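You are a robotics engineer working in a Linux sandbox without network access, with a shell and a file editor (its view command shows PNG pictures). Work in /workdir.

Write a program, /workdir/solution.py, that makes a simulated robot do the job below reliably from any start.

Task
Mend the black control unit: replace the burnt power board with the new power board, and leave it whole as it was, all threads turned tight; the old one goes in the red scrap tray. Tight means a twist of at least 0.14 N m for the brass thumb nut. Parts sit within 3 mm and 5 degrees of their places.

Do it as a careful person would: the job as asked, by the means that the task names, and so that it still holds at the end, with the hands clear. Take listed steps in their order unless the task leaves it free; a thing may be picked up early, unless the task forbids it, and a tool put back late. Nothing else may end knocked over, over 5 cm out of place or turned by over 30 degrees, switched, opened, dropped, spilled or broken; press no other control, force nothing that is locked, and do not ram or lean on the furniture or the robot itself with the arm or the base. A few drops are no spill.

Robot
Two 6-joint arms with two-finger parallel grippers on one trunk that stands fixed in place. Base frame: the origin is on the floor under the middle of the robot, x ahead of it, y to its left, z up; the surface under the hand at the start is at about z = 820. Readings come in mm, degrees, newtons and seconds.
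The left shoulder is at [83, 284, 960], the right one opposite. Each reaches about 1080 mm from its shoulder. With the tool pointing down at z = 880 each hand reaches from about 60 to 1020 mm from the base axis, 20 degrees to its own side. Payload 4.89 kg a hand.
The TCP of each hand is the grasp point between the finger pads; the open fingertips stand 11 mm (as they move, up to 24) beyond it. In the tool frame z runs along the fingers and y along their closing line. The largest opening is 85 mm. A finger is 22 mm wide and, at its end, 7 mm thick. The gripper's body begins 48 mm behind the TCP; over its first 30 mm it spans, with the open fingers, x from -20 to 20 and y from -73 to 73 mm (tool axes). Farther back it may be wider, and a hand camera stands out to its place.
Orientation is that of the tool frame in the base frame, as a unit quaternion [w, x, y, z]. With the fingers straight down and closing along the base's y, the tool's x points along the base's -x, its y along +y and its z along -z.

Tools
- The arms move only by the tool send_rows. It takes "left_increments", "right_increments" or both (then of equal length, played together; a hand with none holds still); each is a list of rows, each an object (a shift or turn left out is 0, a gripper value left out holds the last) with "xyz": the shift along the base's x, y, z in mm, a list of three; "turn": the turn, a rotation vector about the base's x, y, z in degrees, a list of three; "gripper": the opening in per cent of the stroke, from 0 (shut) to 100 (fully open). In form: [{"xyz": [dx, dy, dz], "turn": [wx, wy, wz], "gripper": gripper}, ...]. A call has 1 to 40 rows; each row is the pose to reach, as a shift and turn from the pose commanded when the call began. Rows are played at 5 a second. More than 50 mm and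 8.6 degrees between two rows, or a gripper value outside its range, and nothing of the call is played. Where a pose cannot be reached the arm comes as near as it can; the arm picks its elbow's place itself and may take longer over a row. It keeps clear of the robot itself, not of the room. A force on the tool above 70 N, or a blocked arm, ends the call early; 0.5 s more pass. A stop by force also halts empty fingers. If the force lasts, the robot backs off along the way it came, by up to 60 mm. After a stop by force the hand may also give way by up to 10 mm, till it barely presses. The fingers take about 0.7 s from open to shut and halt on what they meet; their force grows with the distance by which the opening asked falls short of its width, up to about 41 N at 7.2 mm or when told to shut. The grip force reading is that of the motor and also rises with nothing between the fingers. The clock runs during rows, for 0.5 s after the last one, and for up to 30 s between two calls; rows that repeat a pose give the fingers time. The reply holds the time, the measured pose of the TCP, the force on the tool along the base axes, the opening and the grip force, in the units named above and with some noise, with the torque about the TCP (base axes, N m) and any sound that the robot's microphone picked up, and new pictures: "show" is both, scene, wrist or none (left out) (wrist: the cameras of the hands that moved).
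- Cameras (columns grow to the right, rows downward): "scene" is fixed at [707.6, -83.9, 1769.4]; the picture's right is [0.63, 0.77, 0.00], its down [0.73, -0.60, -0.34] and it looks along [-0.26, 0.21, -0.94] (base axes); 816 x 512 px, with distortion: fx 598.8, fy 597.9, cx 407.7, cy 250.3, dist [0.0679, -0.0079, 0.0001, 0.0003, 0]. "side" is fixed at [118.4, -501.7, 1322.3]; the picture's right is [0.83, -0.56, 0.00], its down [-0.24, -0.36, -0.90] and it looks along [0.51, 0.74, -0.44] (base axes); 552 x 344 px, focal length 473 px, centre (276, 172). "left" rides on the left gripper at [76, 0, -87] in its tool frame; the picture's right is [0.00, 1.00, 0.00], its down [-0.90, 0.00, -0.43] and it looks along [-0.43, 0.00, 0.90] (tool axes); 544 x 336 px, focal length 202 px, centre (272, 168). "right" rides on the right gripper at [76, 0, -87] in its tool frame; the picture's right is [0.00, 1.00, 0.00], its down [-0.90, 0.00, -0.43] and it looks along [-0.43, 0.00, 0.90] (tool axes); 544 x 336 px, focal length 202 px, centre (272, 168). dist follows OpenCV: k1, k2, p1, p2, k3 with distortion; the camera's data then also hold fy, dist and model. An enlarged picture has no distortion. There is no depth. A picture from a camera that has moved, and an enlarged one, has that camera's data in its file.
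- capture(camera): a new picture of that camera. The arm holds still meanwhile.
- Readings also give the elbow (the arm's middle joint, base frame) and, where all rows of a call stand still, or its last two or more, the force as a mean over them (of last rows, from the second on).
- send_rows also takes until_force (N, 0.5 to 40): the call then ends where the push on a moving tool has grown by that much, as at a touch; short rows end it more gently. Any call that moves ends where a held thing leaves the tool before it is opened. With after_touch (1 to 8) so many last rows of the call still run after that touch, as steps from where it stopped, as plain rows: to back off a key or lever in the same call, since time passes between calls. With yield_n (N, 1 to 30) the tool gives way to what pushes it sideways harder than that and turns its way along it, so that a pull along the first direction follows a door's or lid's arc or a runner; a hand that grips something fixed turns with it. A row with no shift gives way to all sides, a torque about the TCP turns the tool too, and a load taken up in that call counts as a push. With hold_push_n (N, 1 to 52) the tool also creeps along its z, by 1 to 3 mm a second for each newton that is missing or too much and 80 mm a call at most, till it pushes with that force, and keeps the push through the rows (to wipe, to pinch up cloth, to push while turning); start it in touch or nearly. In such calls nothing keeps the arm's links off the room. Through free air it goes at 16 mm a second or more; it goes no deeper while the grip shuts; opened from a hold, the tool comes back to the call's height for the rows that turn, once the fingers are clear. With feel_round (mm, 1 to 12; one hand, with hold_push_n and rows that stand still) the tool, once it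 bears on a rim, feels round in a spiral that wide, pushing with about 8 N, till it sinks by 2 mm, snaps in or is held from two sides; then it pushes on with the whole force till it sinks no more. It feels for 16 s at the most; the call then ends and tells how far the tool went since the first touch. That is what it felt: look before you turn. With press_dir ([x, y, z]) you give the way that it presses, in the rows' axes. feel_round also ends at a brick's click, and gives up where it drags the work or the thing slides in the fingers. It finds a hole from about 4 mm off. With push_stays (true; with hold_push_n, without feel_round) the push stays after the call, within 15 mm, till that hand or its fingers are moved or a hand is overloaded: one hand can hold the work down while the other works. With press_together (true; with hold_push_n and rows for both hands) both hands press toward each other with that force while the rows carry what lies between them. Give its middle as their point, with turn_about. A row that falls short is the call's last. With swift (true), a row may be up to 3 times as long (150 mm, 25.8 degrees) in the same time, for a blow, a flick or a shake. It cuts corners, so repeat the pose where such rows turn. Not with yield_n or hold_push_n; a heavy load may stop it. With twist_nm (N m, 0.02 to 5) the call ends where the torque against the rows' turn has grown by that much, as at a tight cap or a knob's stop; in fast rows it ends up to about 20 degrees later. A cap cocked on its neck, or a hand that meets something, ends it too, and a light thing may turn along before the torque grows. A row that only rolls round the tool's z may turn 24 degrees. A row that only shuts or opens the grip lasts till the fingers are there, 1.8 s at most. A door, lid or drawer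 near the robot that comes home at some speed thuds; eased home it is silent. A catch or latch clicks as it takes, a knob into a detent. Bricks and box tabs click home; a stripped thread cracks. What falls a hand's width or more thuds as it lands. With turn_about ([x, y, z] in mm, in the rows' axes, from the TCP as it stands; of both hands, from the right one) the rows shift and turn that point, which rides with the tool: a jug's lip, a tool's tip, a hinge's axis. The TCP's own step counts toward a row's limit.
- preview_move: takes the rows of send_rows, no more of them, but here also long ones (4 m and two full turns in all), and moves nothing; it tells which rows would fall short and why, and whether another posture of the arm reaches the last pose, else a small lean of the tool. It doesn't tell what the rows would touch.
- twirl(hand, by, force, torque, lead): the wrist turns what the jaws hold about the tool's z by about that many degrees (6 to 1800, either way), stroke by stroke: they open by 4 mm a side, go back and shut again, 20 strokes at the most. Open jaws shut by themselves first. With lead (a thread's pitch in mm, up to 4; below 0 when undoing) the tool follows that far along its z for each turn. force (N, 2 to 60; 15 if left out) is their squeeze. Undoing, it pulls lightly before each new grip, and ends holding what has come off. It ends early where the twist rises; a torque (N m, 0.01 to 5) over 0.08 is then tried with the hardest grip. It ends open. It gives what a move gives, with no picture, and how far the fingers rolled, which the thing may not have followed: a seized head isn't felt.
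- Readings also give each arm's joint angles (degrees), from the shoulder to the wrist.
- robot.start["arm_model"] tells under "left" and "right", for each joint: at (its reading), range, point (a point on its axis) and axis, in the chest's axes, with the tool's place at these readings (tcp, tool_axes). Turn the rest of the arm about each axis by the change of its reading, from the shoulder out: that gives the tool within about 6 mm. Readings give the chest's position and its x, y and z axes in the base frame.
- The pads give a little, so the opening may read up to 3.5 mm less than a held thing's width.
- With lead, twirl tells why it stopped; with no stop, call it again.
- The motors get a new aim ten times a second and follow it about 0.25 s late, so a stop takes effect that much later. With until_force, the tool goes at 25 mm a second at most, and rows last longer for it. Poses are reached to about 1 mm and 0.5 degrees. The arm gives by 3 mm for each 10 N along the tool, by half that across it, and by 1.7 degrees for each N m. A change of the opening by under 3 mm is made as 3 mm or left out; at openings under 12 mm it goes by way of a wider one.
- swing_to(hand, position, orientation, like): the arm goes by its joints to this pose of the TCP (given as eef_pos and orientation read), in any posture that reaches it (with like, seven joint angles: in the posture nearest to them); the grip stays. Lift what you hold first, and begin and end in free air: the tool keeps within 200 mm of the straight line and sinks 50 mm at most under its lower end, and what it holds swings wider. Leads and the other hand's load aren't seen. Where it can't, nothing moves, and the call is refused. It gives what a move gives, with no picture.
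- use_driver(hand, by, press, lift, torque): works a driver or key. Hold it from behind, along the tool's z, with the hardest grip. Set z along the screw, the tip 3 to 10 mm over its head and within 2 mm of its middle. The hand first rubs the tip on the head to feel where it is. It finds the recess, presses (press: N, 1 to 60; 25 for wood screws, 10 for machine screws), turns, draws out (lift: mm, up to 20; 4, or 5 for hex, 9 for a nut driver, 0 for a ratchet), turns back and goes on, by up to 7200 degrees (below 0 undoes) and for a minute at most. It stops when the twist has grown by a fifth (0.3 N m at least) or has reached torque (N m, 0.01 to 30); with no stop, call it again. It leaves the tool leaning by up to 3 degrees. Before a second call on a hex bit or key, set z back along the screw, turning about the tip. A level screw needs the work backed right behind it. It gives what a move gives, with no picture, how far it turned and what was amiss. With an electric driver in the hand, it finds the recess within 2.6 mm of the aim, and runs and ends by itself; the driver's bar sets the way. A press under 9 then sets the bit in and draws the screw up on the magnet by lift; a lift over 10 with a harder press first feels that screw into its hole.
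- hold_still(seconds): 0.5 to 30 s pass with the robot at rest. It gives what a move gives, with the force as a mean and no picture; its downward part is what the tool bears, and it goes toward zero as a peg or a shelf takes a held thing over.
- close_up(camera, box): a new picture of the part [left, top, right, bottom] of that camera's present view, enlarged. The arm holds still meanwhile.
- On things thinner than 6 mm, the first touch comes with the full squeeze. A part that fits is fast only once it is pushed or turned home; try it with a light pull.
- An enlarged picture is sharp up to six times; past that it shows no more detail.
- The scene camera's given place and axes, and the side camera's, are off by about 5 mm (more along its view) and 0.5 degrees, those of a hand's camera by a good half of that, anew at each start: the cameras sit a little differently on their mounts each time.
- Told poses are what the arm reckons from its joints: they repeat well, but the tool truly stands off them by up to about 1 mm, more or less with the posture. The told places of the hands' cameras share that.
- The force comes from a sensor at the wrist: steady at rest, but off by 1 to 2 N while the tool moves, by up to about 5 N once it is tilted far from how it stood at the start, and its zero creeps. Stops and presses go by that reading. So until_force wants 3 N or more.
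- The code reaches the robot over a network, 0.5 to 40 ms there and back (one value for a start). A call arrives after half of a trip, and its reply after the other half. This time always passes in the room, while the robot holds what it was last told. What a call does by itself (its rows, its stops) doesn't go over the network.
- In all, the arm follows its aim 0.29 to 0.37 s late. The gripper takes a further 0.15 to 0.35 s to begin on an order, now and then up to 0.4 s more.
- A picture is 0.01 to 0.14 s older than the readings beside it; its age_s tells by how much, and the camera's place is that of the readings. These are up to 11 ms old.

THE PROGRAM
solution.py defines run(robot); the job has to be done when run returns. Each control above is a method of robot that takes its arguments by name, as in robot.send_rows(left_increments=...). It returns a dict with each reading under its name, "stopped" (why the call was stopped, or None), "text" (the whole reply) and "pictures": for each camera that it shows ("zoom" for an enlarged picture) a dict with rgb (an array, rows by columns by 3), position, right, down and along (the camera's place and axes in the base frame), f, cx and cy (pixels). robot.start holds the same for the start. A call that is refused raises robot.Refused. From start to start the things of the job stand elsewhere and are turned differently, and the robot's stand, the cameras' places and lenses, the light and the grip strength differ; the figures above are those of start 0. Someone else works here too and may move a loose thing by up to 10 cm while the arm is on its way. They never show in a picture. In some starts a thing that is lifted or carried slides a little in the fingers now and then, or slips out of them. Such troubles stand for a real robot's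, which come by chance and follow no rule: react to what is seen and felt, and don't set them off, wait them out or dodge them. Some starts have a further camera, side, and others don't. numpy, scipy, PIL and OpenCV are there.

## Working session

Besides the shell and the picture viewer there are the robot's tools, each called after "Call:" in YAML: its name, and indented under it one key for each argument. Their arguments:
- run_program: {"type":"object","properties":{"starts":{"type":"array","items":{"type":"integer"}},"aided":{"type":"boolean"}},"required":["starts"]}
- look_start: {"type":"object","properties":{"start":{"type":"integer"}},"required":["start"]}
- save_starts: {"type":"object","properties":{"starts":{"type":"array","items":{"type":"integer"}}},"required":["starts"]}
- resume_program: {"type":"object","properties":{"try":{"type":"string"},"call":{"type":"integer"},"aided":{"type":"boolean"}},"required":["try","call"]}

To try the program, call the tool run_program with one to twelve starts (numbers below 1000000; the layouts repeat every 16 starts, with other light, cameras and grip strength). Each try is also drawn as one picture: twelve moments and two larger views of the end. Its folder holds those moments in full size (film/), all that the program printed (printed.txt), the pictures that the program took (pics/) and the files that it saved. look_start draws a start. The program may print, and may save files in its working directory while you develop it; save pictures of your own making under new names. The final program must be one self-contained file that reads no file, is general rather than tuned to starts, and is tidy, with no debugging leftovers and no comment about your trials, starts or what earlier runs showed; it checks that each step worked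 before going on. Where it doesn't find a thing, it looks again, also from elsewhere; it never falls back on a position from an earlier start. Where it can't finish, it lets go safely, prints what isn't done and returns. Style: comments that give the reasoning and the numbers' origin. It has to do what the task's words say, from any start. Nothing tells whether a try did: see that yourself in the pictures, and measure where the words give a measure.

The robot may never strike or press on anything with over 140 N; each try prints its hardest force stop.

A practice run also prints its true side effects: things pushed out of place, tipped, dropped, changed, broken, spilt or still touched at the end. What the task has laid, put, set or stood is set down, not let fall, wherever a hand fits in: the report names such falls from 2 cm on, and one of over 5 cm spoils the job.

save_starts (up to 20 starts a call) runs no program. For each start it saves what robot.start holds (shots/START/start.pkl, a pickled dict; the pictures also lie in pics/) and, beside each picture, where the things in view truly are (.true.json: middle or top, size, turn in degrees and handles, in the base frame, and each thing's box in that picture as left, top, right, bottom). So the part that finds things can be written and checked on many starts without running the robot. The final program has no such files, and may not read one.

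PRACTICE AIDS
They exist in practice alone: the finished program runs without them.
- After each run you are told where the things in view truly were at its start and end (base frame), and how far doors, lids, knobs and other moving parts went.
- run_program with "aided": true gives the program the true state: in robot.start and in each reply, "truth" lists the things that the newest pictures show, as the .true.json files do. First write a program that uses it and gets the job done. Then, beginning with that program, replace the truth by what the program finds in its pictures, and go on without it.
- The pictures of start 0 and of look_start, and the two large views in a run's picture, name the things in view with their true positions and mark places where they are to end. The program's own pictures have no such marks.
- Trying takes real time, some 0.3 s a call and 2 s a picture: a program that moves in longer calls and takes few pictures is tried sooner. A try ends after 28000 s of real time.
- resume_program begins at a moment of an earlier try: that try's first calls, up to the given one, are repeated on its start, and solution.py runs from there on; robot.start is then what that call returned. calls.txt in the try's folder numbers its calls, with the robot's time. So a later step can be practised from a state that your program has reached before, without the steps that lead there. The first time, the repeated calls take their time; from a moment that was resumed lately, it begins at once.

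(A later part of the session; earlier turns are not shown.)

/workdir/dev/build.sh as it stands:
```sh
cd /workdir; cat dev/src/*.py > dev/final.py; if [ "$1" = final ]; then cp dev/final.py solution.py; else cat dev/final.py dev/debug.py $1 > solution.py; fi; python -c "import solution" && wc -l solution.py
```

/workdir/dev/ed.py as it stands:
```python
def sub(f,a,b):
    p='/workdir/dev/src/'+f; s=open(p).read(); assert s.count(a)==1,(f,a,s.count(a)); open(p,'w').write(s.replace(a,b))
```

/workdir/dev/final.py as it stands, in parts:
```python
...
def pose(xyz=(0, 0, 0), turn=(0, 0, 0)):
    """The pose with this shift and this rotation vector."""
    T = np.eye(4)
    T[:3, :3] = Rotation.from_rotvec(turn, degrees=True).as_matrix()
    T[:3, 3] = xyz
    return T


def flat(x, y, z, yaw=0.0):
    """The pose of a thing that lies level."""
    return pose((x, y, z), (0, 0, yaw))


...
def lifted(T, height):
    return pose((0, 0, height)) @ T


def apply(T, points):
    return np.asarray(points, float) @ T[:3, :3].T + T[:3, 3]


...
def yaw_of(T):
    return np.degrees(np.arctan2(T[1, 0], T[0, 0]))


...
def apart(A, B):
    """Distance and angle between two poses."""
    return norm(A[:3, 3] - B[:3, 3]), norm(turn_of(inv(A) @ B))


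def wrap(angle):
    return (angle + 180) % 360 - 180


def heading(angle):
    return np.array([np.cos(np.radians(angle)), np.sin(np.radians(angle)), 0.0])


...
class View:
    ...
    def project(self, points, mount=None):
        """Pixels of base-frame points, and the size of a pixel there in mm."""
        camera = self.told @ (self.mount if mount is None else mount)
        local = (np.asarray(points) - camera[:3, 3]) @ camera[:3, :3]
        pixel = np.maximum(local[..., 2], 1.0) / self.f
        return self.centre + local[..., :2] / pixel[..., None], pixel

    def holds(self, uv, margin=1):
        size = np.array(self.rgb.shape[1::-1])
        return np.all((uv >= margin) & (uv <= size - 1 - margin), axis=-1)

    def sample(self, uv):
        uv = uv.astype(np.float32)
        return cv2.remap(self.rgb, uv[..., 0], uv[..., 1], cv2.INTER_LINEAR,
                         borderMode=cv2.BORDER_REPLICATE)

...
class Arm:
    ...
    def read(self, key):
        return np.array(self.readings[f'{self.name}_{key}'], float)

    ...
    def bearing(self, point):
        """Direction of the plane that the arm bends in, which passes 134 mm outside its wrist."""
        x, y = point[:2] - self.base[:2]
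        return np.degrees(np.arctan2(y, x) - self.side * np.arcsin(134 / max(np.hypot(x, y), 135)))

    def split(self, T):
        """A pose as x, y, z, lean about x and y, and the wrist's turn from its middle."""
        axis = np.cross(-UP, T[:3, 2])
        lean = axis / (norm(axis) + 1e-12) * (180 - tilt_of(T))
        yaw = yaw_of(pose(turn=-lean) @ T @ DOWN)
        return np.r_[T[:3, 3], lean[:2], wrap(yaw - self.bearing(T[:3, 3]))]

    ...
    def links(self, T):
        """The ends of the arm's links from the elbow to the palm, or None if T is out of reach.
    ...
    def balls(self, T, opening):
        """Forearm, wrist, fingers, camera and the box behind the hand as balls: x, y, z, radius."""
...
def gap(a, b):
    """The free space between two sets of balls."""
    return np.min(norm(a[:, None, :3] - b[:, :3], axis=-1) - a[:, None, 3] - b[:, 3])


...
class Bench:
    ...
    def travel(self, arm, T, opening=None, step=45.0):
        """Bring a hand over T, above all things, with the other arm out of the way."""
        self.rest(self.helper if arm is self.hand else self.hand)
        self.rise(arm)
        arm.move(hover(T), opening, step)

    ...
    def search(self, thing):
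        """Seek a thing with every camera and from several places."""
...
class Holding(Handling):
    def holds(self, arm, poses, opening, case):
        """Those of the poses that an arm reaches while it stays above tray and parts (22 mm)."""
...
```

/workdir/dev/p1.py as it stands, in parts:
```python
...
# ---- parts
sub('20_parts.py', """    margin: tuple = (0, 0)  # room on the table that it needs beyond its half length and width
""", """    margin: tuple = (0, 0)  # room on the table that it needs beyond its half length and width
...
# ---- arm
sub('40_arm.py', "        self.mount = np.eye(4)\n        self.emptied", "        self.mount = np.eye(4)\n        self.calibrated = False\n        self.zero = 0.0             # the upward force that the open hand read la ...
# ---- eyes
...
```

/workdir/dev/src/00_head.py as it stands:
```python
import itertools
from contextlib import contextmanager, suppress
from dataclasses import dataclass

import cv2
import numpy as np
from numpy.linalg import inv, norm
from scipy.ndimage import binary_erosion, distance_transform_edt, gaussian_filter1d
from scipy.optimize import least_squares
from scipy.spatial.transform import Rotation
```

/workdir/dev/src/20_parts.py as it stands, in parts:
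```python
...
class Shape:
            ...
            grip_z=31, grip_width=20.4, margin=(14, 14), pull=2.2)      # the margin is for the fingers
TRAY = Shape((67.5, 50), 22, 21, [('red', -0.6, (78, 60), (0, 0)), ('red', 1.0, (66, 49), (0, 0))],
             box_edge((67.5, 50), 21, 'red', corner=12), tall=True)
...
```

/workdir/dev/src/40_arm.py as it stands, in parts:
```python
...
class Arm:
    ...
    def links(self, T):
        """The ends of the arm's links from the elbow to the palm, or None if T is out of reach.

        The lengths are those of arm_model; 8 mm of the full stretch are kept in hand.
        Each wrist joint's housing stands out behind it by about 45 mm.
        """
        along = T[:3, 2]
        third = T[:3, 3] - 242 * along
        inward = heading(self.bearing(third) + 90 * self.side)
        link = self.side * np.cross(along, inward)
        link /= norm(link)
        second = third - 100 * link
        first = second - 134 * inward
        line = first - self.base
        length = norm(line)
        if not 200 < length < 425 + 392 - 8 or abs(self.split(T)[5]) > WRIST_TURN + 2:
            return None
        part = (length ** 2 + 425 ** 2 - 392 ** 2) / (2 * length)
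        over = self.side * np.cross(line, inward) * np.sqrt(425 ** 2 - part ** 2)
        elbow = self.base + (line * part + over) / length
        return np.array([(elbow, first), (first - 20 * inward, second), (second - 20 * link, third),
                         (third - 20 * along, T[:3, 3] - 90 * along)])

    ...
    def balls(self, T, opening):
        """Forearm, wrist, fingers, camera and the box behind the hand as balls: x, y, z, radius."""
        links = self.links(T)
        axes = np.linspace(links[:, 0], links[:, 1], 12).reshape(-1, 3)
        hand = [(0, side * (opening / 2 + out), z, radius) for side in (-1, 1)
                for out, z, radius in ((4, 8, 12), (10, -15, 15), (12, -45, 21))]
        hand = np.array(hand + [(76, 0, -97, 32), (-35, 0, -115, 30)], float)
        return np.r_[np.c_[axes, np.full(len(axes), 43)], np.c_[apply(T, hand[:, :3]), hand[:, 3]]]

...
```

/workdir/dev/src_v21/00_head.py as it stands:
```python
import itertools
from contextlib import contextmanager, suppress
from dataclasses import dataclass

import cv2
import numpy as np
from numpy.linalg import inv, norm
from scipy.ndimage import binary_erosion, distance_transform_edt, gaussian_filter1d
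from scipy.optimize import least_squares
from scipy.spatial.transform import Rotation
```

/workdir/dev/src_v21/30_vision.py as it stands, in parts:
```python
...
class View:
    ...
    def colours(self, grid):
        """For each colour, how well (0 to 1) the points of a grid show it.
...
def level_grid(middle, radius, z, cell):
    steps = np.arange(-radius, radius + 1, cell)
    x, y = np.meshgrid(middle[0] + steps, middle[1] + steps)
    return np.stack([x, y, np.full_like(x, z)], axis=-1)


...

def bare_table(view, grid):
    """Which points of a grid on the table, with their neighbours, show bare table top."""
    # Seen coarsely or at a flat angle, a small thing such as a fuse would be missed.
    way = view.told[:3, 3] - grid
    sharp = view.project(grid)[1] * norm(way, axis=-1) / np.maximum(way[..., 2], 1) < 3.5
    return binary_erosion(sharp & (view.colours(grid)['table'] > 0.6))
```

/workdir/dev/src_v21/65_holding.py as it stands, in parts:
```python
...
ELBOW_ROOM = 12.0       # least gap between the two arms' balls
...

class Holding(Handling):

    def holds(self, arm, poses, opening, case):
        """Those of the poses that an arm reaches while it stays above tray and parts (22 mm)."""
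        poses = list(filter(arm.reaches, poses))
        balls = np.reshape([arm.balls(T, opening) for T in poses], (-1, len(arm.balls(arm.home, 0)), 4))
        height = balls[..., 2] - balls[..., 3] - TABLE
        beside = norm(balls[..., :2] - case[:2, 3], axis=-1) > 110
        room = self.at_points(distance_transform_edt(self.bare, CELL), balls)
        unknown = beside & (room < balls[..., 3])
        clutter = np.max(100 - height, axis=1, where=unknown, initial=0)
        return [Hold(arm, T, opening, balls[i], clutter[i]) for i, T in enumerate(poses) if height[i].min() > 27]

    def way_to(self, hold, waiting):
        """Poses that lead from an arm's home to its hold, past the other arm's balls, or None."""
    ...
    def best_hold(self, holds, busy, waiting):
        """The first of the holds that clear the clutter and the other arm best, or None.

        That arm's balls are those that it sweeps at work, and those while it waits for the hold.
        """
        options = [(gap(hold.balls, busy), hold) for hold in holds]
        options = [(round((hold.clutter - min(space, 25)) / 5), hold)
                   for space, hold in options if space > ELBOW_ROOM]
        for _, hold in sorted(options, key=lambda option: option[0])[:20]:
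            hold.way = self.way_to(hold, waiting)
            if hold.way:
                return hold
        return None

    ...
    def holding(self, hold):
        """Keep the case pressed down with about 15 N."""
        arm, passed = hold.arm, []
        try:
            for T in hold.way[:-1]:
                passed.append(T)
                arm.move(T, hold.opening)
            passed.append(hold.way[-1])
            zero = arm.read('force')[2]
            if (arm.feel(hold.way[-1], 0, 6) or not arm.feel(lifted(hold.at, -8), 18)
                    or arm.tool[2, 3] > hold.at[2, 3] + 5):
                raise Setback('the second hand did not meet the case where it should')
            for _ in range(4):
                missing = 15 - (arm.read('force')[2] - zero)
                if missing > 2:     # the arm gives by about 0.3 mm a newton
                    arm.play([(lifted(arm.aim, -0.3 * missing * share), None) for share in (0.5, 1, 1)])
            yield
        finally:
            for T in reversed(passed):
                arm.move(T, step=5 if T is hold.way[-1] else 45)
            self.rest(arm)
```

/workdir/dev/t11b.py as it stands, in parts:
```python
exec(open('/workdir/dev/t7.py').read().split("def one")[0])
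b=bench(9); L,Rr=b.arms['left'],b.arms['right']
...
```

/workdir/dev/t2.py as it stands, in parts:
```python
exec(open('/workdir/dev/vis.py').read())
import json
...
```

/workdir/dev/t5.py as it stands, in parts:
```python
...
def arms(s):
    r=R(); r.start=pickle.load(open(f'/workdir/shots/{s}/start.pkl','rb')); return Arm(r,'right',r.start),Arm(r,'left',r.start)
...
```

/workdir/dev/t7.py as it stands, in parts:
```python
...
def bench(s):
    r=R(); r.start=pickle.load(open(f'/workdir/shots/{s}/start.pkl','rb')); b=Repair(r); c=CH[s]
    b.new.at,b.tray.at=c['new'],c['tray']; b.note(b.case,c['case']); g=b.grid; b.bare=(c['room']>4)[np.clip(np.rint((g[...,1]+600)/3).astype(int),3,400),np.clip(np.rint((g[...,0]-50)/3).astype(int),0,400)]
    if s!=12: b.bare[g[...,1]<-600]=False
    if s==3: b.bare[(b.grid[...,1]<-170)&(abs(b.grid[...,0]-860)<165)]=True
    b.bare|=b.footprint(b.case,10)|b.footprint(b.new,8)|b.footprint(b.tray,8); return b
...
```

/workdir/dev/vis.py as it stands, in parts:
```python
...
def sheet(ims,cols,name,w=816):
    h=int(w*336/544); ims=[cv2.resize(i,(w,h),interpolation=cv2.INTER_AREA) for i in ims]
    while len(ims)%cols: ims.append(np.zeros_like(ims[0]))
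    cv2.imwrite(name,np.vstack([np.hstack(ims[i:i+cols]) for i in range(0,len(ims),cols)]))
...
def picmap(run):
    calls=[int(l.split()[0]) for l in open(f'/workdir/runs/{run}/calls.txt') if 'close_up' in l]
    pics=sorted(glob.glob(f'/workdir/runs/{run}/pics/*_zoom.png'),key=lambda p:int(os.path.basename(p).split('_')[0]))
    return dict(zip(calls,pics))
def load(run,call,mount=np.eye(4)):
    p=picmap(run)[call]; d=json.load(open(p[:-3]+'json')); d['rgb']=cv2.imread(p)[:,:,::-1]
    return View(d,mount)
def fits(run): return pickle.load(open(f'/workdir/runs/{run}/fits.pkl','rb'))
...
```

```bash
cd /workdir; sh dev/build.sh final; cat > dev/t12.py <<'E'
exec(open('/workdir/dev/t7.py').read().split("def one")[0])
import re, collections
st,out=pickle.load(open('/workdir/runs/024_start57/prev.pkl','rb'))
b=bench(9); L,Rr=b.arms['left'],b.arms['right']
L.readings.update(st); TL0=L.tool; TR=Rr.tool
print(collections.Counter(re.sub(r'[-\d.]+','#',t)[:110] if 'fall' not in t else re.search(r'\(row \d+: ([^;]*)',t)[1] for _,t in out))
r=Rr.links(TR); inw=heading(Rr.bearing(TR[:3,3])+90); el=r[0,0]
up=np.linspace(Rr.base+138*inw,el+138*inw,14); eh=np.linspace(el,el+138*inw,5)
def bb(p,rad): return np.c_[p,np.full(len(p),rad)]
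res=[]
for rows,t in out:
    m=re.search(r'\(row (\d+): ([^;]*); short by ([\d.]+)',t)
    n=int(m[1]) if m else 99
    for i,row in enumerate(rows,1):
        if i>n: break
        T=TL0.copy(); T[:3,:3]=pose(turn=row['turn'])[:3,:3]@T[:3,:3]; T[:3,3]+=row['xyz']
        hit=i==n
        if hit:
            if 'other arm' not in m[2] or i==1: break
            d=np.subtract(row['xyz'],rows[i-2]['xyz']); T[:3,3]-=d/norm(d)*float(m[3])
        if L.links(T) is None: break
        B=L.balls(T,0)
        res.append((hit,gap(B,Rr.balls(TR,28)),gap(B,bb(up,43)),gap(B,bb(eh,43))))
res=np.array(res); hit=res[:,0]>0
print(hit.sum(),(~hit).sum())
H=res[hit]; old=H[:,1]<np.minimum(H[:,2],H[:,3])-30
print('hits by modelled parts: gap',np.percentile(H[old,1],[0,10,50,90,100]),old.sum())
print('hits by upper arm: gap',np.percentile(np.minimum(H[~old,2],H[~old,3]),[0,10,50,90,100]),(~old).sum())
print(H[~old][:25,1:].T)
print('free min gaps',np.percentile(res[~hit,1],[0,1,5]),np.percentile(res[~hit,2],[0,1,5]))
E
python dev/t12.py
```

```text
1610 solution.py
Counter({'the arm would meet the other arm': 239, 'every row is in reach': 19, 'joint 3 at its end (1 is at the shoulder)': 2})
230 1464
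hits by modelled parts: gap [-35.  -10.5  -0.2   7.5  26.9] 137
hits by upper arm: gap [ 3.1 28.6 41.2 54.5 63.2] 93
[[131.9  96.4  92.8 103.7  13.7  78.3 148.7  31.8  98.7  18.1  36.5  42.7 147.9 132.4 140.4  38.9  80.8  81.5  53.8 125.8  49.6  71.2  32.6  24.8  99.9]
 [ 46.9  33.5  33.8  40.8  43.6  25.3  55.4  42.9  44.5  53.8  32.2  43.6  42.7  46.   44.1  36.1  34.3  40.6  35.   55.6  49.4  34.6  45.9  44.7  52.6]
 [ 46.9  33.5  33.8  40.8  43.6  25.3  55.4  41.4  44.5  41.2  32.2  43.6  42.7  46.   44.1  36.1  34.3  40.6  35.   64.7  49.4  34.6  52.   37.2  52.6]]
free min gaps [-45.2 -14.6   2. ] [10.9 35.6 52.9]
```

```bash
cd /workdir/dev; cp -r src src_v24; python - <<'E'
from ed import sub
sub('40_arm.py','''        """The ends of the arm's links from the elbow to the palm, or None if T is out of reach.

        The lengths are those of arm_model; 8 mm of the full stretch are kept in hand.
        Each wrist joint's housing stands out behind it by about 45 mm.
        """''','''        """The ends of the links from the upper arm's middle to the palm, or None if T is out of reach.

        The lengths are those of arm_model; 8 mm of the full stretch are kept in hand. The upper
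        arm runs 138 mm inside the forearm; each wrist joint's housing stands out behind it.
        """''')
sub('40_arm.py','''        return np.array([(elbow, first), (first - 20 * inward, second), (second - 20 * link, third),
                         (third - 20 * along, T[:3, 3] - 90 * along)])''','''        return np.array([((self.base + elbow) / 2 + 138 * inward, elbow + 138 * inward), (elbow, first),
                         (first - 20 * inward, second), (second - 20 * link, third),
                         (third - 20 * along, T[:3, 3] - 90 * along)])''')
sub('40_arm.py','''        """Forearm, wrist, fingers, camera and the box behind the hand as balls: x, y, z, radius."""
        links = self.links(T)
        axes = np.linspace(links[:, 0], links[:, 1], 12).reshape(-1, 3)
''','''        """Links, fingers, camera and the box behind the hand as balls: x, y, z, radius.

        The links' radii take in the distance at which the robot stops one arm short of the other.
        """
        links = np.c_[self.links(T), np.tile([95, 43, 43, 43, 43], (2, 1)).T[..., None]]
''')
sub('40_arm.py','''        return np.r_[np.c_[axes, np.full(len(axes), 43)], np.c_[apply(T, hand[:, :3]), hand[:, 3]]]''','''        hand[:, :3] = apply(T, hand[:, :3])
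        return np.r_[np.linspace(links[:, 0], links[:, 1], 12).reshape(-1, 4), hand]''')
sub('65_holding.py','''class Holding(Handling):

''','''class Holding(Handling):

    def __init__(self, robot):
        super().__init__(robot)
        self.missed = []        # the poses of holds that did not come about

''')
sub('65_holding.py','''        That arm's balls are those that it sweeps at work, and those while it waits for the hold.
        """
        options = [(gap(hold.balls, busy), hold) for hold in holds]
        options = [(round((hold.clutter - min(space, 25)) / 5), hold)
                   for space, hold in options if space > ELBOW_ROOM]
''','''        That arm's balls are those that it sweeps at work, and those while it waits for the hold.
        Holds much like one that was missed come last.
        """
        options = []
        for hold in holds:
            space, misses = gap(hold.balls, busy), sum(apart(hold.at, T)[1] < 40 for T in self.missed)
            if space > ELBOW_ROOM:
                options.append(((misses, round((hold.clutter - min(space, 25)) / 5)), hold))
''')
sub('65_holding.py','''        arm, passed = hold.arm, []
        try:
''','''        arm, passed = hold.arm, []
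        self.missed.append(hold.at)
        try:
''')
sub('65_holding.py','''            yield
        finally:''','''            self.missed.pop()
            yield
        finally:''')
E
cd ..; sh dev/build.sh final; time python dev/t7.py
```

```text
1623 solution.py
 0 rim r l50 w2 c 0 | 332 l40 w2 c 0 | 220 l40 w3 c 0 r0:139 r0:130 r0:282 r0:171 | r0 | r0 7s
 1 rim r l50 w2 c 1 | 332 l40 w2 c 0 | 220 l40 w2 c 0 r0:135 r0:139 r0:171 r0:126 | r0 | r0 6s
 2 rim r l50 w2 c 0 | 332 l40 w2 c 0 | 332 l40 w2 c 0 r0:154 r0:218 r0:240 r0:164 | r0 | viar0 r0 5s
 3 rim r l50 w2 c 0 | 332 l40 w2 c 0 | 110 l50 w2 c 6 r0:261 r0:138 r0:280 r0:369 | l12 | viar12 r0 5s
 4 rim r l50 w2 c14 | 332 l40 w2 c 0 | 332 l50 w2 c 0 r0:135 r0:121 r0:171 r0:133 | r0 | r0 6s
 5 rim l l50 w3 c22 | 332 l40 w2 c 0 | 332 l40 w2 c 3 r0:136 r0:208 r0:187 l0:135 | r0 | r0 5s
 6 rim l l50 w2 c 0 | 332 l40 w2 c 0 | 220 l40 w2 c 0 r0:129 r0:129 r0:170 l0:117 | r0 | r0 6s
 7 rim r l50 w2 c 0 | 332 l40 w2 c 0 | 332 l40 w2 c 3 r0:100 r0:127 r0:175 r0:143 | r0 | r0 4s
 8 rim r l50 w2 c 0 | 332 l40 w2 c 0 | 220 l40 w2 c 3 r0:248 r0:136 r0:172 r0:141 | r0 | r0 5s
 9 rim r l50 w2 c 0 | 332 l40 w2 c 0 | 332 l50 w3 c 0 r0:138 r0:127 r0:171 r0:116 | r0 | r0 4s
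10 rim r l50 w2 c13 | 332 l40 w2 c 0 | 332 l40 w2 c 0 r0:131 r0:151 r0:179 r0:145 | r0 | r0 5s
11 rim r l50 w2 c 0 | 332 l40 w2 c 0 | 220 l40 w2 c 0 r0:135 r0:142 r0:169 r0:142 | r0 | r0 6s
12 MOVE r0 by 30 27 back r0 rim r l50 w2 c 0 | 332 l40 w2 c 0 | 332 l50 w2 c16 r0:373 r0:360 r0:267 r0:153 | viar12 l0 | viar25 r0 4s
13 rim r l50 w2 c11 | 332 l40 w2 c 0 | 220 l50 w2 c16 r0:217 r0:228 r0:200 r0:308 | r0 | r0 6s
14 rim r l50 w2 c15 | 332 l40 w2 c 0 | 332 l50 w2 c 0 r0:136 r0:127 r0:170 r0:122 | r0 | r0 6s
15 rim l l50 w2 c65 | 332 l40 w2 c 0 | 332 l40 w2 c 0 r0:125 r0:128 r0:142 l0:144 | r0 | r0 4s
real	0m45.866s
user	1m24.029s
sys	0m1.571s
```

```bash
cd /workdir; cat dev/vis.py; grep -n "DROP\|SETBACK\|STEP" runs/022_start53/log.txt | head -20; grep -n "DROP\|SETBACK" runs/022_start63/log.txt | head -30 | cut -c1-120;  grep -n "DROP\|SETBACK" runs/022_start51/log.txt | head -30| cut -c1-120
```

```text
import glob,pickle,sys
for f in sorted(glob.glob('/workdir/dev/src/[0-3]*.py')): exec(compile(open(f).read(),f,'exec'))
np.set_printoptions(precision=2,suppress=True,linewidth=170)
def L(n): return pickle.load(open('/workdir/runs/'+n+'.pkl','rb'))
def overlay(view,shape,T,reach=1.,k=2):
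    edges=clear_edges(view,shape,T)
    im=cv2.resize(view.rgb[:,:,::-1].astype(np.uint8),None,fx=k,fy=k,interpolation=cv2.INTER_CUBIC)
    m=match_edges(view,edges,T,reach); e=edge_misfit(view,m,T); tol=max(1.5,.4/view.project(T[:3,3])[1])
    for p in view.project(apply(T,m[0]))[0]: cv2.circle(im,tuple(np.int32(np.clip((p+.5)*k,-9e3,9e3))),2,(0,0,255),-1)
    for p,r in zip(m[1][m[4]],e[m[4]]): cv2.circle(im,tuple(np.int32((p+.5)*k)),2,(0,255,0) if abs(r)<tol else (255,0,255),-1)
    return im
def sheet(ims,cols,name,w=816):
    h=int(w*336/544); ims=[cv2.resize(i,(w,h),interpolation=cv2.INTER_AREA) for i in ims]
    while len(ims)%cols: ims.append(np.zeros_like(ims[0]))
    cv2.imwrite(name,np.vstack([np.hstack(ims[i:i+cols]) for i in range(0,len(ims),cols)]))
def show(T): return np.r_[T[:3,3],yaw_of(T),turn_of(inv(levelled(T))@T)[:2]]
import json,os
def picmap(run):
    calls=[int(l.split()[0]) for l in open(f'/workdir/runs/{run}/calls.txt') if 'close_up' in l]
    pics=sorted(glob.glob(f'/workdir/runs/{run}/pics/*_zoom.png'),key=lambda p:int(os.path.basename(p).split('_')[0]))
    return dict(zip(calls,pics))
def load(run,call,mount=np.eye(4)):
    p=picmap(run)[call]; d=json.load(open(p[:-3]+'json')); d['rgb']=cv2.imread(p)[:,:,::-1]
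    return View(d,mount)
def fits(run): return pickle.load(open(f'/workdir/runs/{run}/fits.pkl','rb'))
def fitim(run,call,k=2,which=-1):
    f=[f for f in fits(run) if f['calls'][0]==call][which]
    return overlay(load(run,call,f['mount']),globals()[f['shape']],f['T'],k=k)
1:STEP 0 survey
20:STEP 24 bring_near
23:STEP 26 calibrate
33:STEP 40 remove first thumb nut
64:DROP 69 first thumb nut [ 57.94 -27.76  80.6 ]
67:SETBACK 71 the first thumb nut is not in the fingers
109:STEP 100 remove second thumb nut
140:DROP 129 second thumb nut [-97.55  97.09  80.1 ]
143:SETBACK 131 the second thumb nut is not in the fingers
266:SETBACK 189 the second thumb nut cannot be seen clearly
382:SETBACK 244 the second thumb nut cannot be seen clearly
498:SETBACK 299 the second thumb nut cannot be seen clearly
614:SETBACK 354 the second thumb nut cannot be seen clearly
730:SETBACK 409 the second thumb nut cannot be seen clearly
847:SETBACK 464 the second thumb nut cannot be seen clearly
964:SETBACK 519 the second thumb nut cannot be seen clearly
66:DROP 71 first thumb nut [79.97 -0.4  81.  ]
69:SETBACK 73 the first thumb nut is not in the fingers
119:DROP 113 second thumb nut [-126.95   27.44   51.31]
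123:SETBACK 116 the second thumb nut is not in the fingers
146:DROP 133 lid [  3.78 -56.48  78.  ]
149:SETBACK 135 the lid is not in the fingers
186:DROP 164 logic board [26.56 84.66 83.7 ]
189:SETBACK 166 the logic board is not in the fingers
251:DROP 214 burnt power board [-13.31  23.99  80.5 ]
254:SETBACK 216 the burnt power board is not in the fingers
286:SETBACK 233 the burnt power board does not come free
374:SETBACK 268 the burnt power board does not come free
463:SETBACK 304 the burnt power board does not come free
610:DROP 416 lid [-0. -0. 63.]
614:SETBACK 419 the lid is not in the fingers
639:SETBACK 436 something was in the way of the fingers at the first thumb nut
657:DROP 451 first thumb nut [52.   -0.   80.77]
660:SETBACK 453 the first thumb nut is not in the fingers
747:SETBACK 494 the first thumb nut cannot be seen clearly
838:SETBACK 536 the first thumb nut cannot be seen clearly
919:SETBACK 574 the first thumb nut cannot be seen clearly
1010:SETBACK 616 the first thumb nut cannot be seen clearly
1091:SETBACK 654 the first thumb nut cannot be seen clearly
1182:SETBACK 696 the first thumb nut cannot be seen clearly
128:DROP 128 second thumb nut [ 21.31 -43.03  80.5 ]
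131:SETBACK 130 the second thumb nut is not in the fingers
501:SETBACK 310 the second thumb nut is nowhere to be seen
983:SETBACK 545 the second thumb nut is nowhere to be seen
2085:SETBACK 1083 the second thumb nut is nowhere to be seen
2401:SETBACK 1237 the second thumb nut is nowhere to be seen
2883:SETBACK 1472 the second thumb nut is nowhere to be seen
3199:SETBACK 1626 the second thumb nut is nowhere to be seen
3681:SETBACK 1861 the second thumb nut is nowhere to be seen
```

```bash
cd /workdir; cat > dev/t13.py <<'E'
exec(open('/workdir/dev/vis.py').read())
ims=[]
for run,a,b in (('022_start53',131,189),('022_start63',453,494),('022_start51',130,310)):
    F=[f for f in fits(run) if a<f['calls'][0]<=b and f['shape']=='NUT']
    seen=set()
    for f in sorted(F,key=lambda f:-f['q']):
        c=f['calls'][0]
        if c in seen: continue
        v=load(run,c)
        if v.told[2,3]>1250: continue
        seen.add(c); im=v.rgb[:,:,::-1].astype(np.uint8).copy(); cv2.putText(im,f"{run[-2:]} {c} q{f['q']:.2f}",(5,25),0,.8,(0,0,255),2); ims.append(im)
        if len(seen)==3: break
sheet(ims,3,'/workdir/dev/a.png',w=480)
E
python dev/t13.py
```

```text
(no output)
```

View /workdir/dev/a.png

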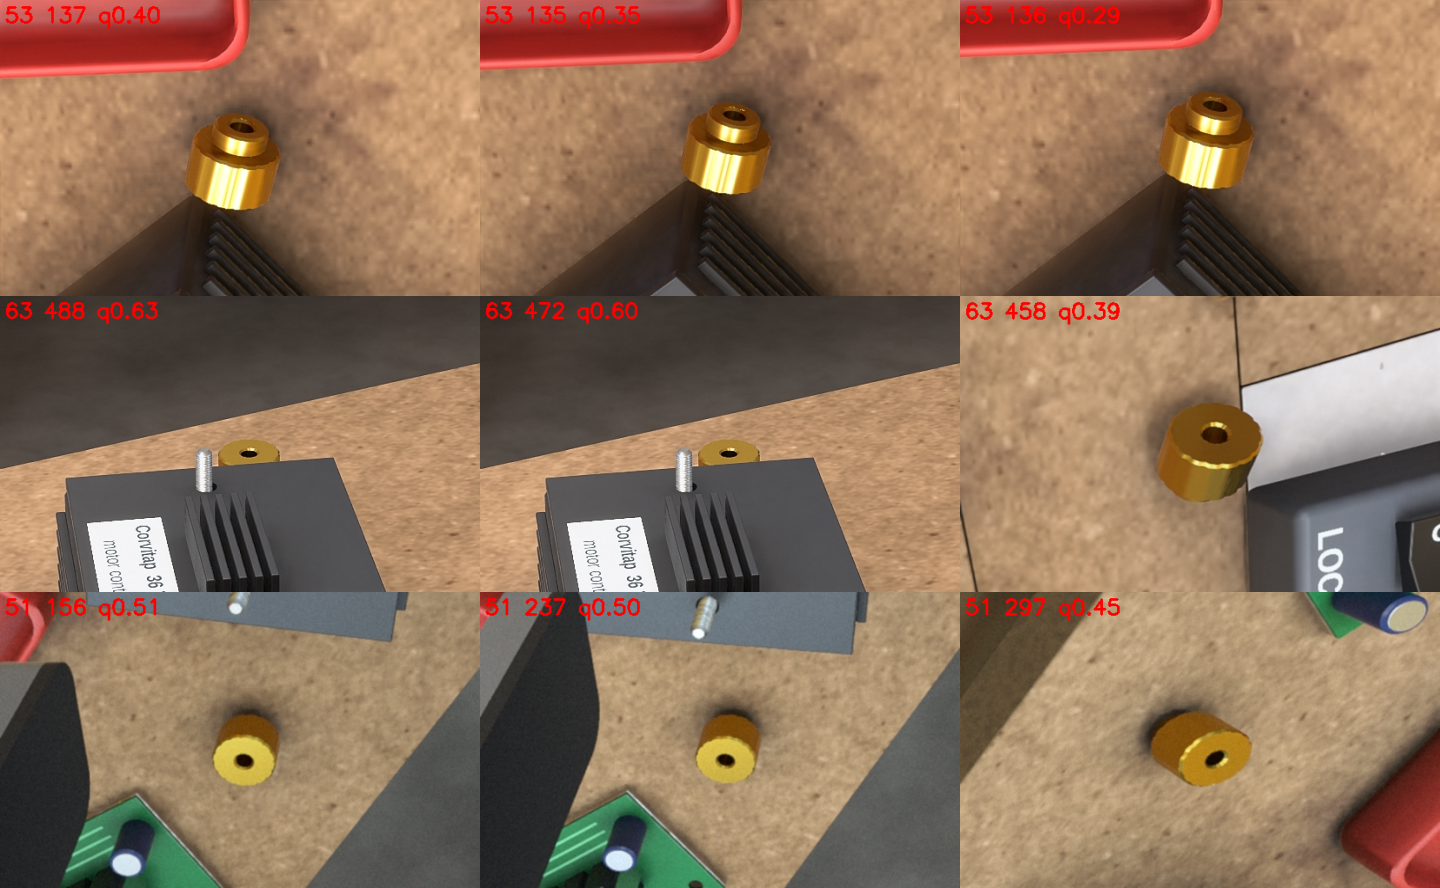

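```bash
cd /workdir; python - <<'E'
import json,glob
d=json.load(open(sorted(glob.glob('shots/0/pics/*scene.true.json'))[0]))
for t in (d if isinstance(d,list) else d.get('things',d)):
    if 'nut' in str(t): print(t)
E
cat > dev/t14.py <<'E'
exec(open('/workdir/dev/vis.py').read())
ims=[]
for run,a,b,p in (('022_start53',131,244,(511,-30,830)),('022_start63',453,536,(819,38,830)),('022_start51',130,545,(730,-150,830))):
    m=[f for f in fits(run) if len(f['calls'])>1][0]['mount']; got=[]
    for c,pic in picmap(run).items():
        if not a<c<=b: continue
        v=load(run,c,m); uv,px=v.project(np.array(p,float))
        if v.told[2,3]>1250 or px>.3 or not v.holds(uv,60): continue
        if any(norm(v.told[:3,3]-q)<25 for q in got): continue
        got.append(v.told[:3,3]); r=22/px
        im=cv2.getRectSubPix(v.rgb[:,:,::-1].astype(np.uint8).copy(),(int(2*r),int(2*r)),tuple(uv)); im=cv2.resize(im,(240,240))
        d=v.told[:3,3]-p
        cv2.putText(im,f"{run[-2:]} {c} el{np.degrees(np.arctan2(norm(d[:2]),d[2])):.0f} az{np.degrees(np.arctan2(d[1],d[0])):.0f}",(3,15),0,.5,(0,0,255),1); ims.append(im)
        if len(got)==6: break
    while len(ims)%6: ims.append(np.zeros((240,240,3),np.uint8))
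cv2.imwrite('/workdir/dev/a.png',np.vstack([np.hstack(ims[i:i+6]) for i in range(0,len(ims),6)]))
E
python dev/t14.py
```

```text
{'name': 'brass thumb nut', 'centre': [647.0, 91.0, 875.0], 'size': [20.0, 21.0, 17.0], 'yaw': -67.0, 'tilt': 0, 'foot_top_z': [867.0, 884.0], 'box': [465, 346, 480, 361]}
{'name': 'brass thumb nut', 'centre': [689.0, -5.0, 875.0], 'size': [20.0, 21.0, 17.0], 'yaw': -67.0, 'tilt': 0, 'foot_top_z': [867.0, 884.0], 'box': [435, 410, 449, 427]}
```

View /workdir/dev/a.png

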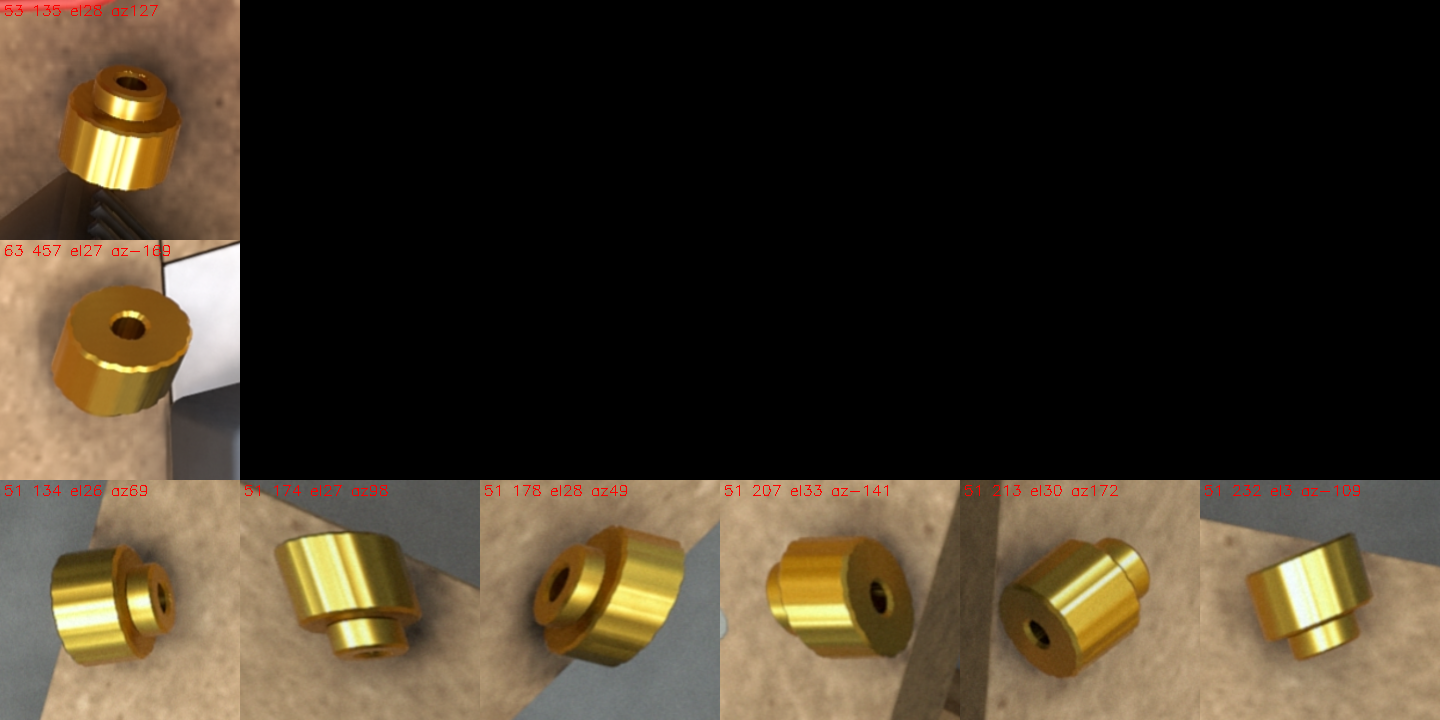

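```bash
cd /workdir/dev; python - <<'E'
from ed import sub
sub('00_head.py','binary_erosion, distance_transform_edt, gaussian_filter1d','binary_closing, binary_erosion, distance_transform_edt, gaussian_filter1d, label')
sub('20_parts.py','''TRAY = Shape(''','''# The ends of the nut's collar and of its fluted body, which make its outline however it lies.
NUT_RIMS = np.array([radius * heading(angle) + (0, 0, z) for angle in range(0, 360, 12)
                     for radius, z in ((5.9, 0), (10.2, 5.2), (10.2, 16.8))])
NUT_MIDDLE = 10.0
TRAY = Shape(''')
open('src/20_parts.py','a').write('''

def tipped(angle):
    """The pose of a nut that touches the level z = 0 with its middle over the origin, tipped toward x."""
    T = pose(turn=(0, angle, 0)) @ pose((0, 0, -NUT_MIDDLE))
    return lifted(T, -apply(T, NUT_RIMS)[:, 2].min())


def support(T):
    """The level frame in which a nut at T is so tipped, and the angle."""
    angle = np.degrees(np.arctan2(-T[2, 0], T[2, 2]))
    return T @ inv(tipped(angle)), angle
''')
sub('30_vision.py','''def bare_table(''','''def fit_outline(views, guess):
    """The pose of a nut that may have tipped over, from the brass blobs near a guess, or None.

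    Blob and nut are compared by how far they extend in 36 directions of each picture.
    """
    middle = apply(guess, (0, 0, NUT_MIDDLE))
    grid = level_grid(middle, 40, middle[2], 0.4)
    directions = np.array([heading(angle)[:2] for angle in range(0, 360, 10)]).T
    extents = []
    for view in views:
        blobs = label(binary_closing(view.colours(grid)['brass'] > 0.5, iterations=3))[0]
        weights = np.bincount(blobs.ravel(), np.exp(-norm(grid - middle, axis=-1) / 10).ravel())[1:]
        if not weights.size:
            return None
        extents.append((view.project(grid[blobs == weights.argmax() + 1])[0] @ directions).max(axis=0))

    def misfit(x):
        rims = apply(flat(*x[:4]) @ tipped(x[4]), NUT_RIMS)
        shown = [view.project(rims) for view in views]
        return np.concatenate([((uv @ directions).max(axis=0) - extent) * pixel.mean()
                               for (uv, pixel), extent in zip(shown, extents)])

    # From above, only its height tells an upright nut from one that stands on its head.
    level, angle = support(guess)
    starts = [(yaw_of(level), angle), (0, 0), (0, 180), *itertools.product(range(0, 360, 45), (50, 90))]
    fits = [least_squares(lambda x: np.r_[misfit(x), (x[2] - level[2, 3]) / 8, (x[3:] - start) / 100],
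                          [*level[:3, 3], *start], loss='cauchy', f_scale=0.5, x_scale=(1, 1, 1, 5, 5), max_nfev=25)
            for start in starts]
    fits[0].cost *= 0.6     # one picture may leave it open which way the nut leans
    x = min(fits, key=lambda found: found.cost).x
    if np.percentile(abs(misfit(x)), 70) > 0.7:
        return None
    return flat(*x[:3], x[3] + 180 * (wrap(x[4]) < 0)) @ tipped(abs(wrap(x[4])))


def bare_table(''')
E
cat > t15.py <<'E'
exec(open('/workdir/dev/vis.py').read())
import time
def dr(v,T,p):
    im=v.rgb[:,:,::-1].astype(np.uint8).copy(); uv,px=v.project(np.array(p,float))
    if T is not None:
        for q in v.project(apply(T,NUT_RIMS))[0]: cv2.circle(im,tuple(np.int32(q+.5)),1,(255,0,0),-1)
    r=22/px; return cv2.resize(cv2.getRectSubPix(im,(int(2*r),int(2*r)),tuple(uv)),(200,200))
def ds(T):
    if T is None: return 'None'
    l,a=support(T); return '%s yaw %.0f tip %.0f'%(l[:3,3].round(1),yaw_of(l),a)
if __name__=='__main__':
  ims=[]
  for run,a,b,p in (('022_start53',131,244,(511,-30,830)),('022_start63',453,536,(819,38,830)),('022_start51',130,545,(730,-150,830)),('022_start57',95,104,(696,-226,830))):
    m=[f for f in fits(run) if len(f['calls'])>1][0]['mount']; got=[]; V=[]
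    for c,pic in picmap(run).items():
        if not a<c<=b: continue
        v=load(run,c,m); uv,px=v.project(np.array(p,float))
        if v.told[2,3]>1250: v.mount=np.eye(4); uv,px=v.project(np.array(p,float))
        if px>.45 or not v.holds(uv,40): continue
        if any(norm(v.told[:3,3]-q)<25 for q in got): continue
        got.append(v.told[:3,3]); t=time.time(); T=fit_outline([v],flat(p[0]+3,p[1]-3,820)); print(run,c,round(px,2),ds(T),'%.1fs'%(time.time()-t)); ims.append(dr(v,T,p))
        if v.told[2,3]<1250: V.append(v)
        if len(got)==7: break
    if len(V)>1: print('  multi',ds(fit_outline(V[:2],flat(p[0]+3,p[1]-3,820))),ds(fit_outline(V,flat(p[0]+3,p[1]-3,820))))
  while len(ims)%7: ims.append(np.zeros((200,200,3),np.uint8))
  cv2.imwrite('/workdir/dev/a.png',np.vstack([np.hstack(ims[i:i+7]) for i in range(0,len(ims),7)]))
E
python t15.py
```

```text
022_start53 135 0.22 [509.6 -27.6 828.3] yaw -176 tip 3 0.2s
022_start53 140 0.23 [509.8 -28.3 819.4] yaw -60 tip 89 0.2s
022_start63 457 0.19 [817.7  38.5 819.1] yaw 125 tip 54 0.2s
022_start63 468 0.22 None 0.2s
022_start51 134 0.2 [ 728.5 -152.8  817. ] yaw -149 tip 92 0.2s
022_start51 141 0.28 [ 732.1 -158.4  806.1] yaw -149 tip 92 0.2s
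022_start51 145 0.25 [ 727.3 -147.9  814.7] yaw -149 tip 91 0.2s
022_start51 174 0.21 [ 729.6 -154.2  814.3] yaw -149 tip 92 0.2s
022_start51 178 0.22 [ 729.  -152.1  817. ] yaw -147 tip 93 0.2s
022_start51 184 0.3 [ 729.  -154.2  816.2] yaw -146 tip 94 0.2s
022_start51 201 0.31 [ 729.5 -150.8  819.5] yaw -148 tip 92 0.2s
  multi [ 729.1 -151.5  820. ] yaw -149 tip 90 [ 729.3 -151.2  819.8] yaw -149 tip 92
022_start57 100 0.22 [ 696.6 -225.   818. ] yaw 8 tip 0 0.2s
022_start57 102 0.2 [ 701.7 -251.9  722.4] yaw 38 tip 74 0.2s
022_start57 104 0.2 [ 696.1 -227.   818.4] yaw 176 tip 0 0.2s
  multi None [ 695.8 -225.8  815.4] yaw 13 tip 1
```

View /workdir/dev/a.png

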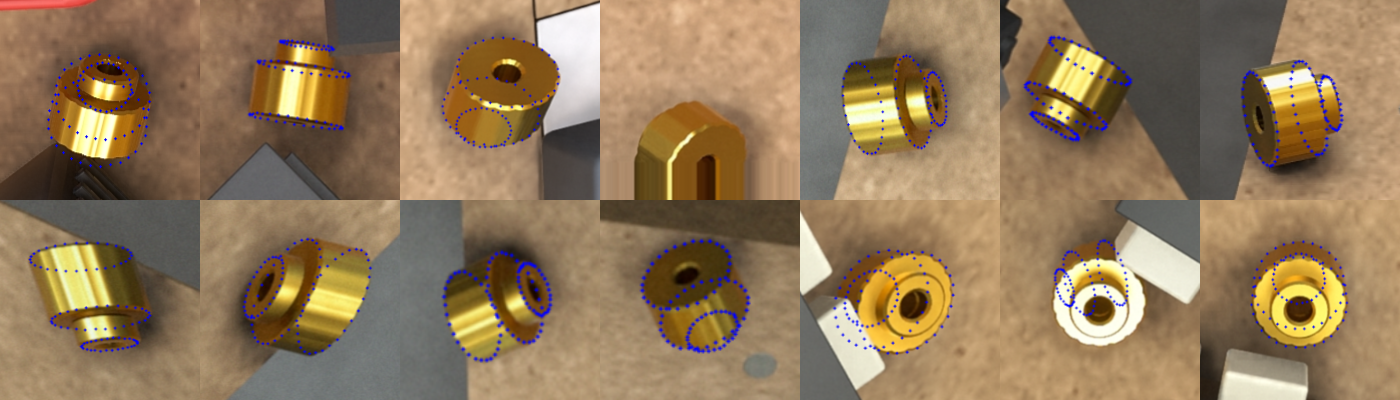

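```bash
cd /workdir/dev; cat > t16.py <<'E'
exec(open('/workdir/dev/t15.py').read().split("if __name__")[0])
ims=[]
for run,c,p in (('022_start53',135,(511,-30,830)),('022_start53',140,(511,-30,830)),('022_start63',457,(819,38,830)),('022_start51',134,(730,-150,830)),('022_start57',100,(696,-226,830)),('022_start57',102,(696,-226,830)),('022_start57',104,(696,-226,830))):
    m=[f for f in fits(run) if len(f['calls'])>1][0]['mount']; v=load(run,c,m if c not in(140,100) else np.eye(4))
    g=level_grid(p,25,830,.25); rgb=v.sample(v.project(g)[0]); col=v.colours(g)
    l=np.log(rgb+8); y=l[...,1]-l[...,2]; r=l[...,0]-l[...,1]
    ims.append(np.vstack([rgb[...,::-1],np.dstack([col['brass']*255]*3),np.dstack([np.clip(y*200,0,255)]*3),np.dstack([np.clip(r*300,0,255)]*3)]))
    print(c,rgb[100,75],np.median(y[:10]),np.median(r[:10]))
cv2.imwrite('a.png',np.uint8(np.hstack(ims)))
E
python t16.py
```

```text
135 [104.03  55.     9.97] 0.2630043 0.26295257
140 [134.83  93.65  22.47] -0.004929781 0.01657629
457 [131.59  84.28  22.59] 0.24231339 0.1908493
134 [226.25 194.19  77.  ] 0.22294426 0.14386487
100 [228.01 176.91  61.79] 0.32407284 0.20032597
102 [191.09 152.47  56.31] 0.32337356 0.19883084
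104 [245.75 202.38  72.62] 0.31866145 0.19690967
```

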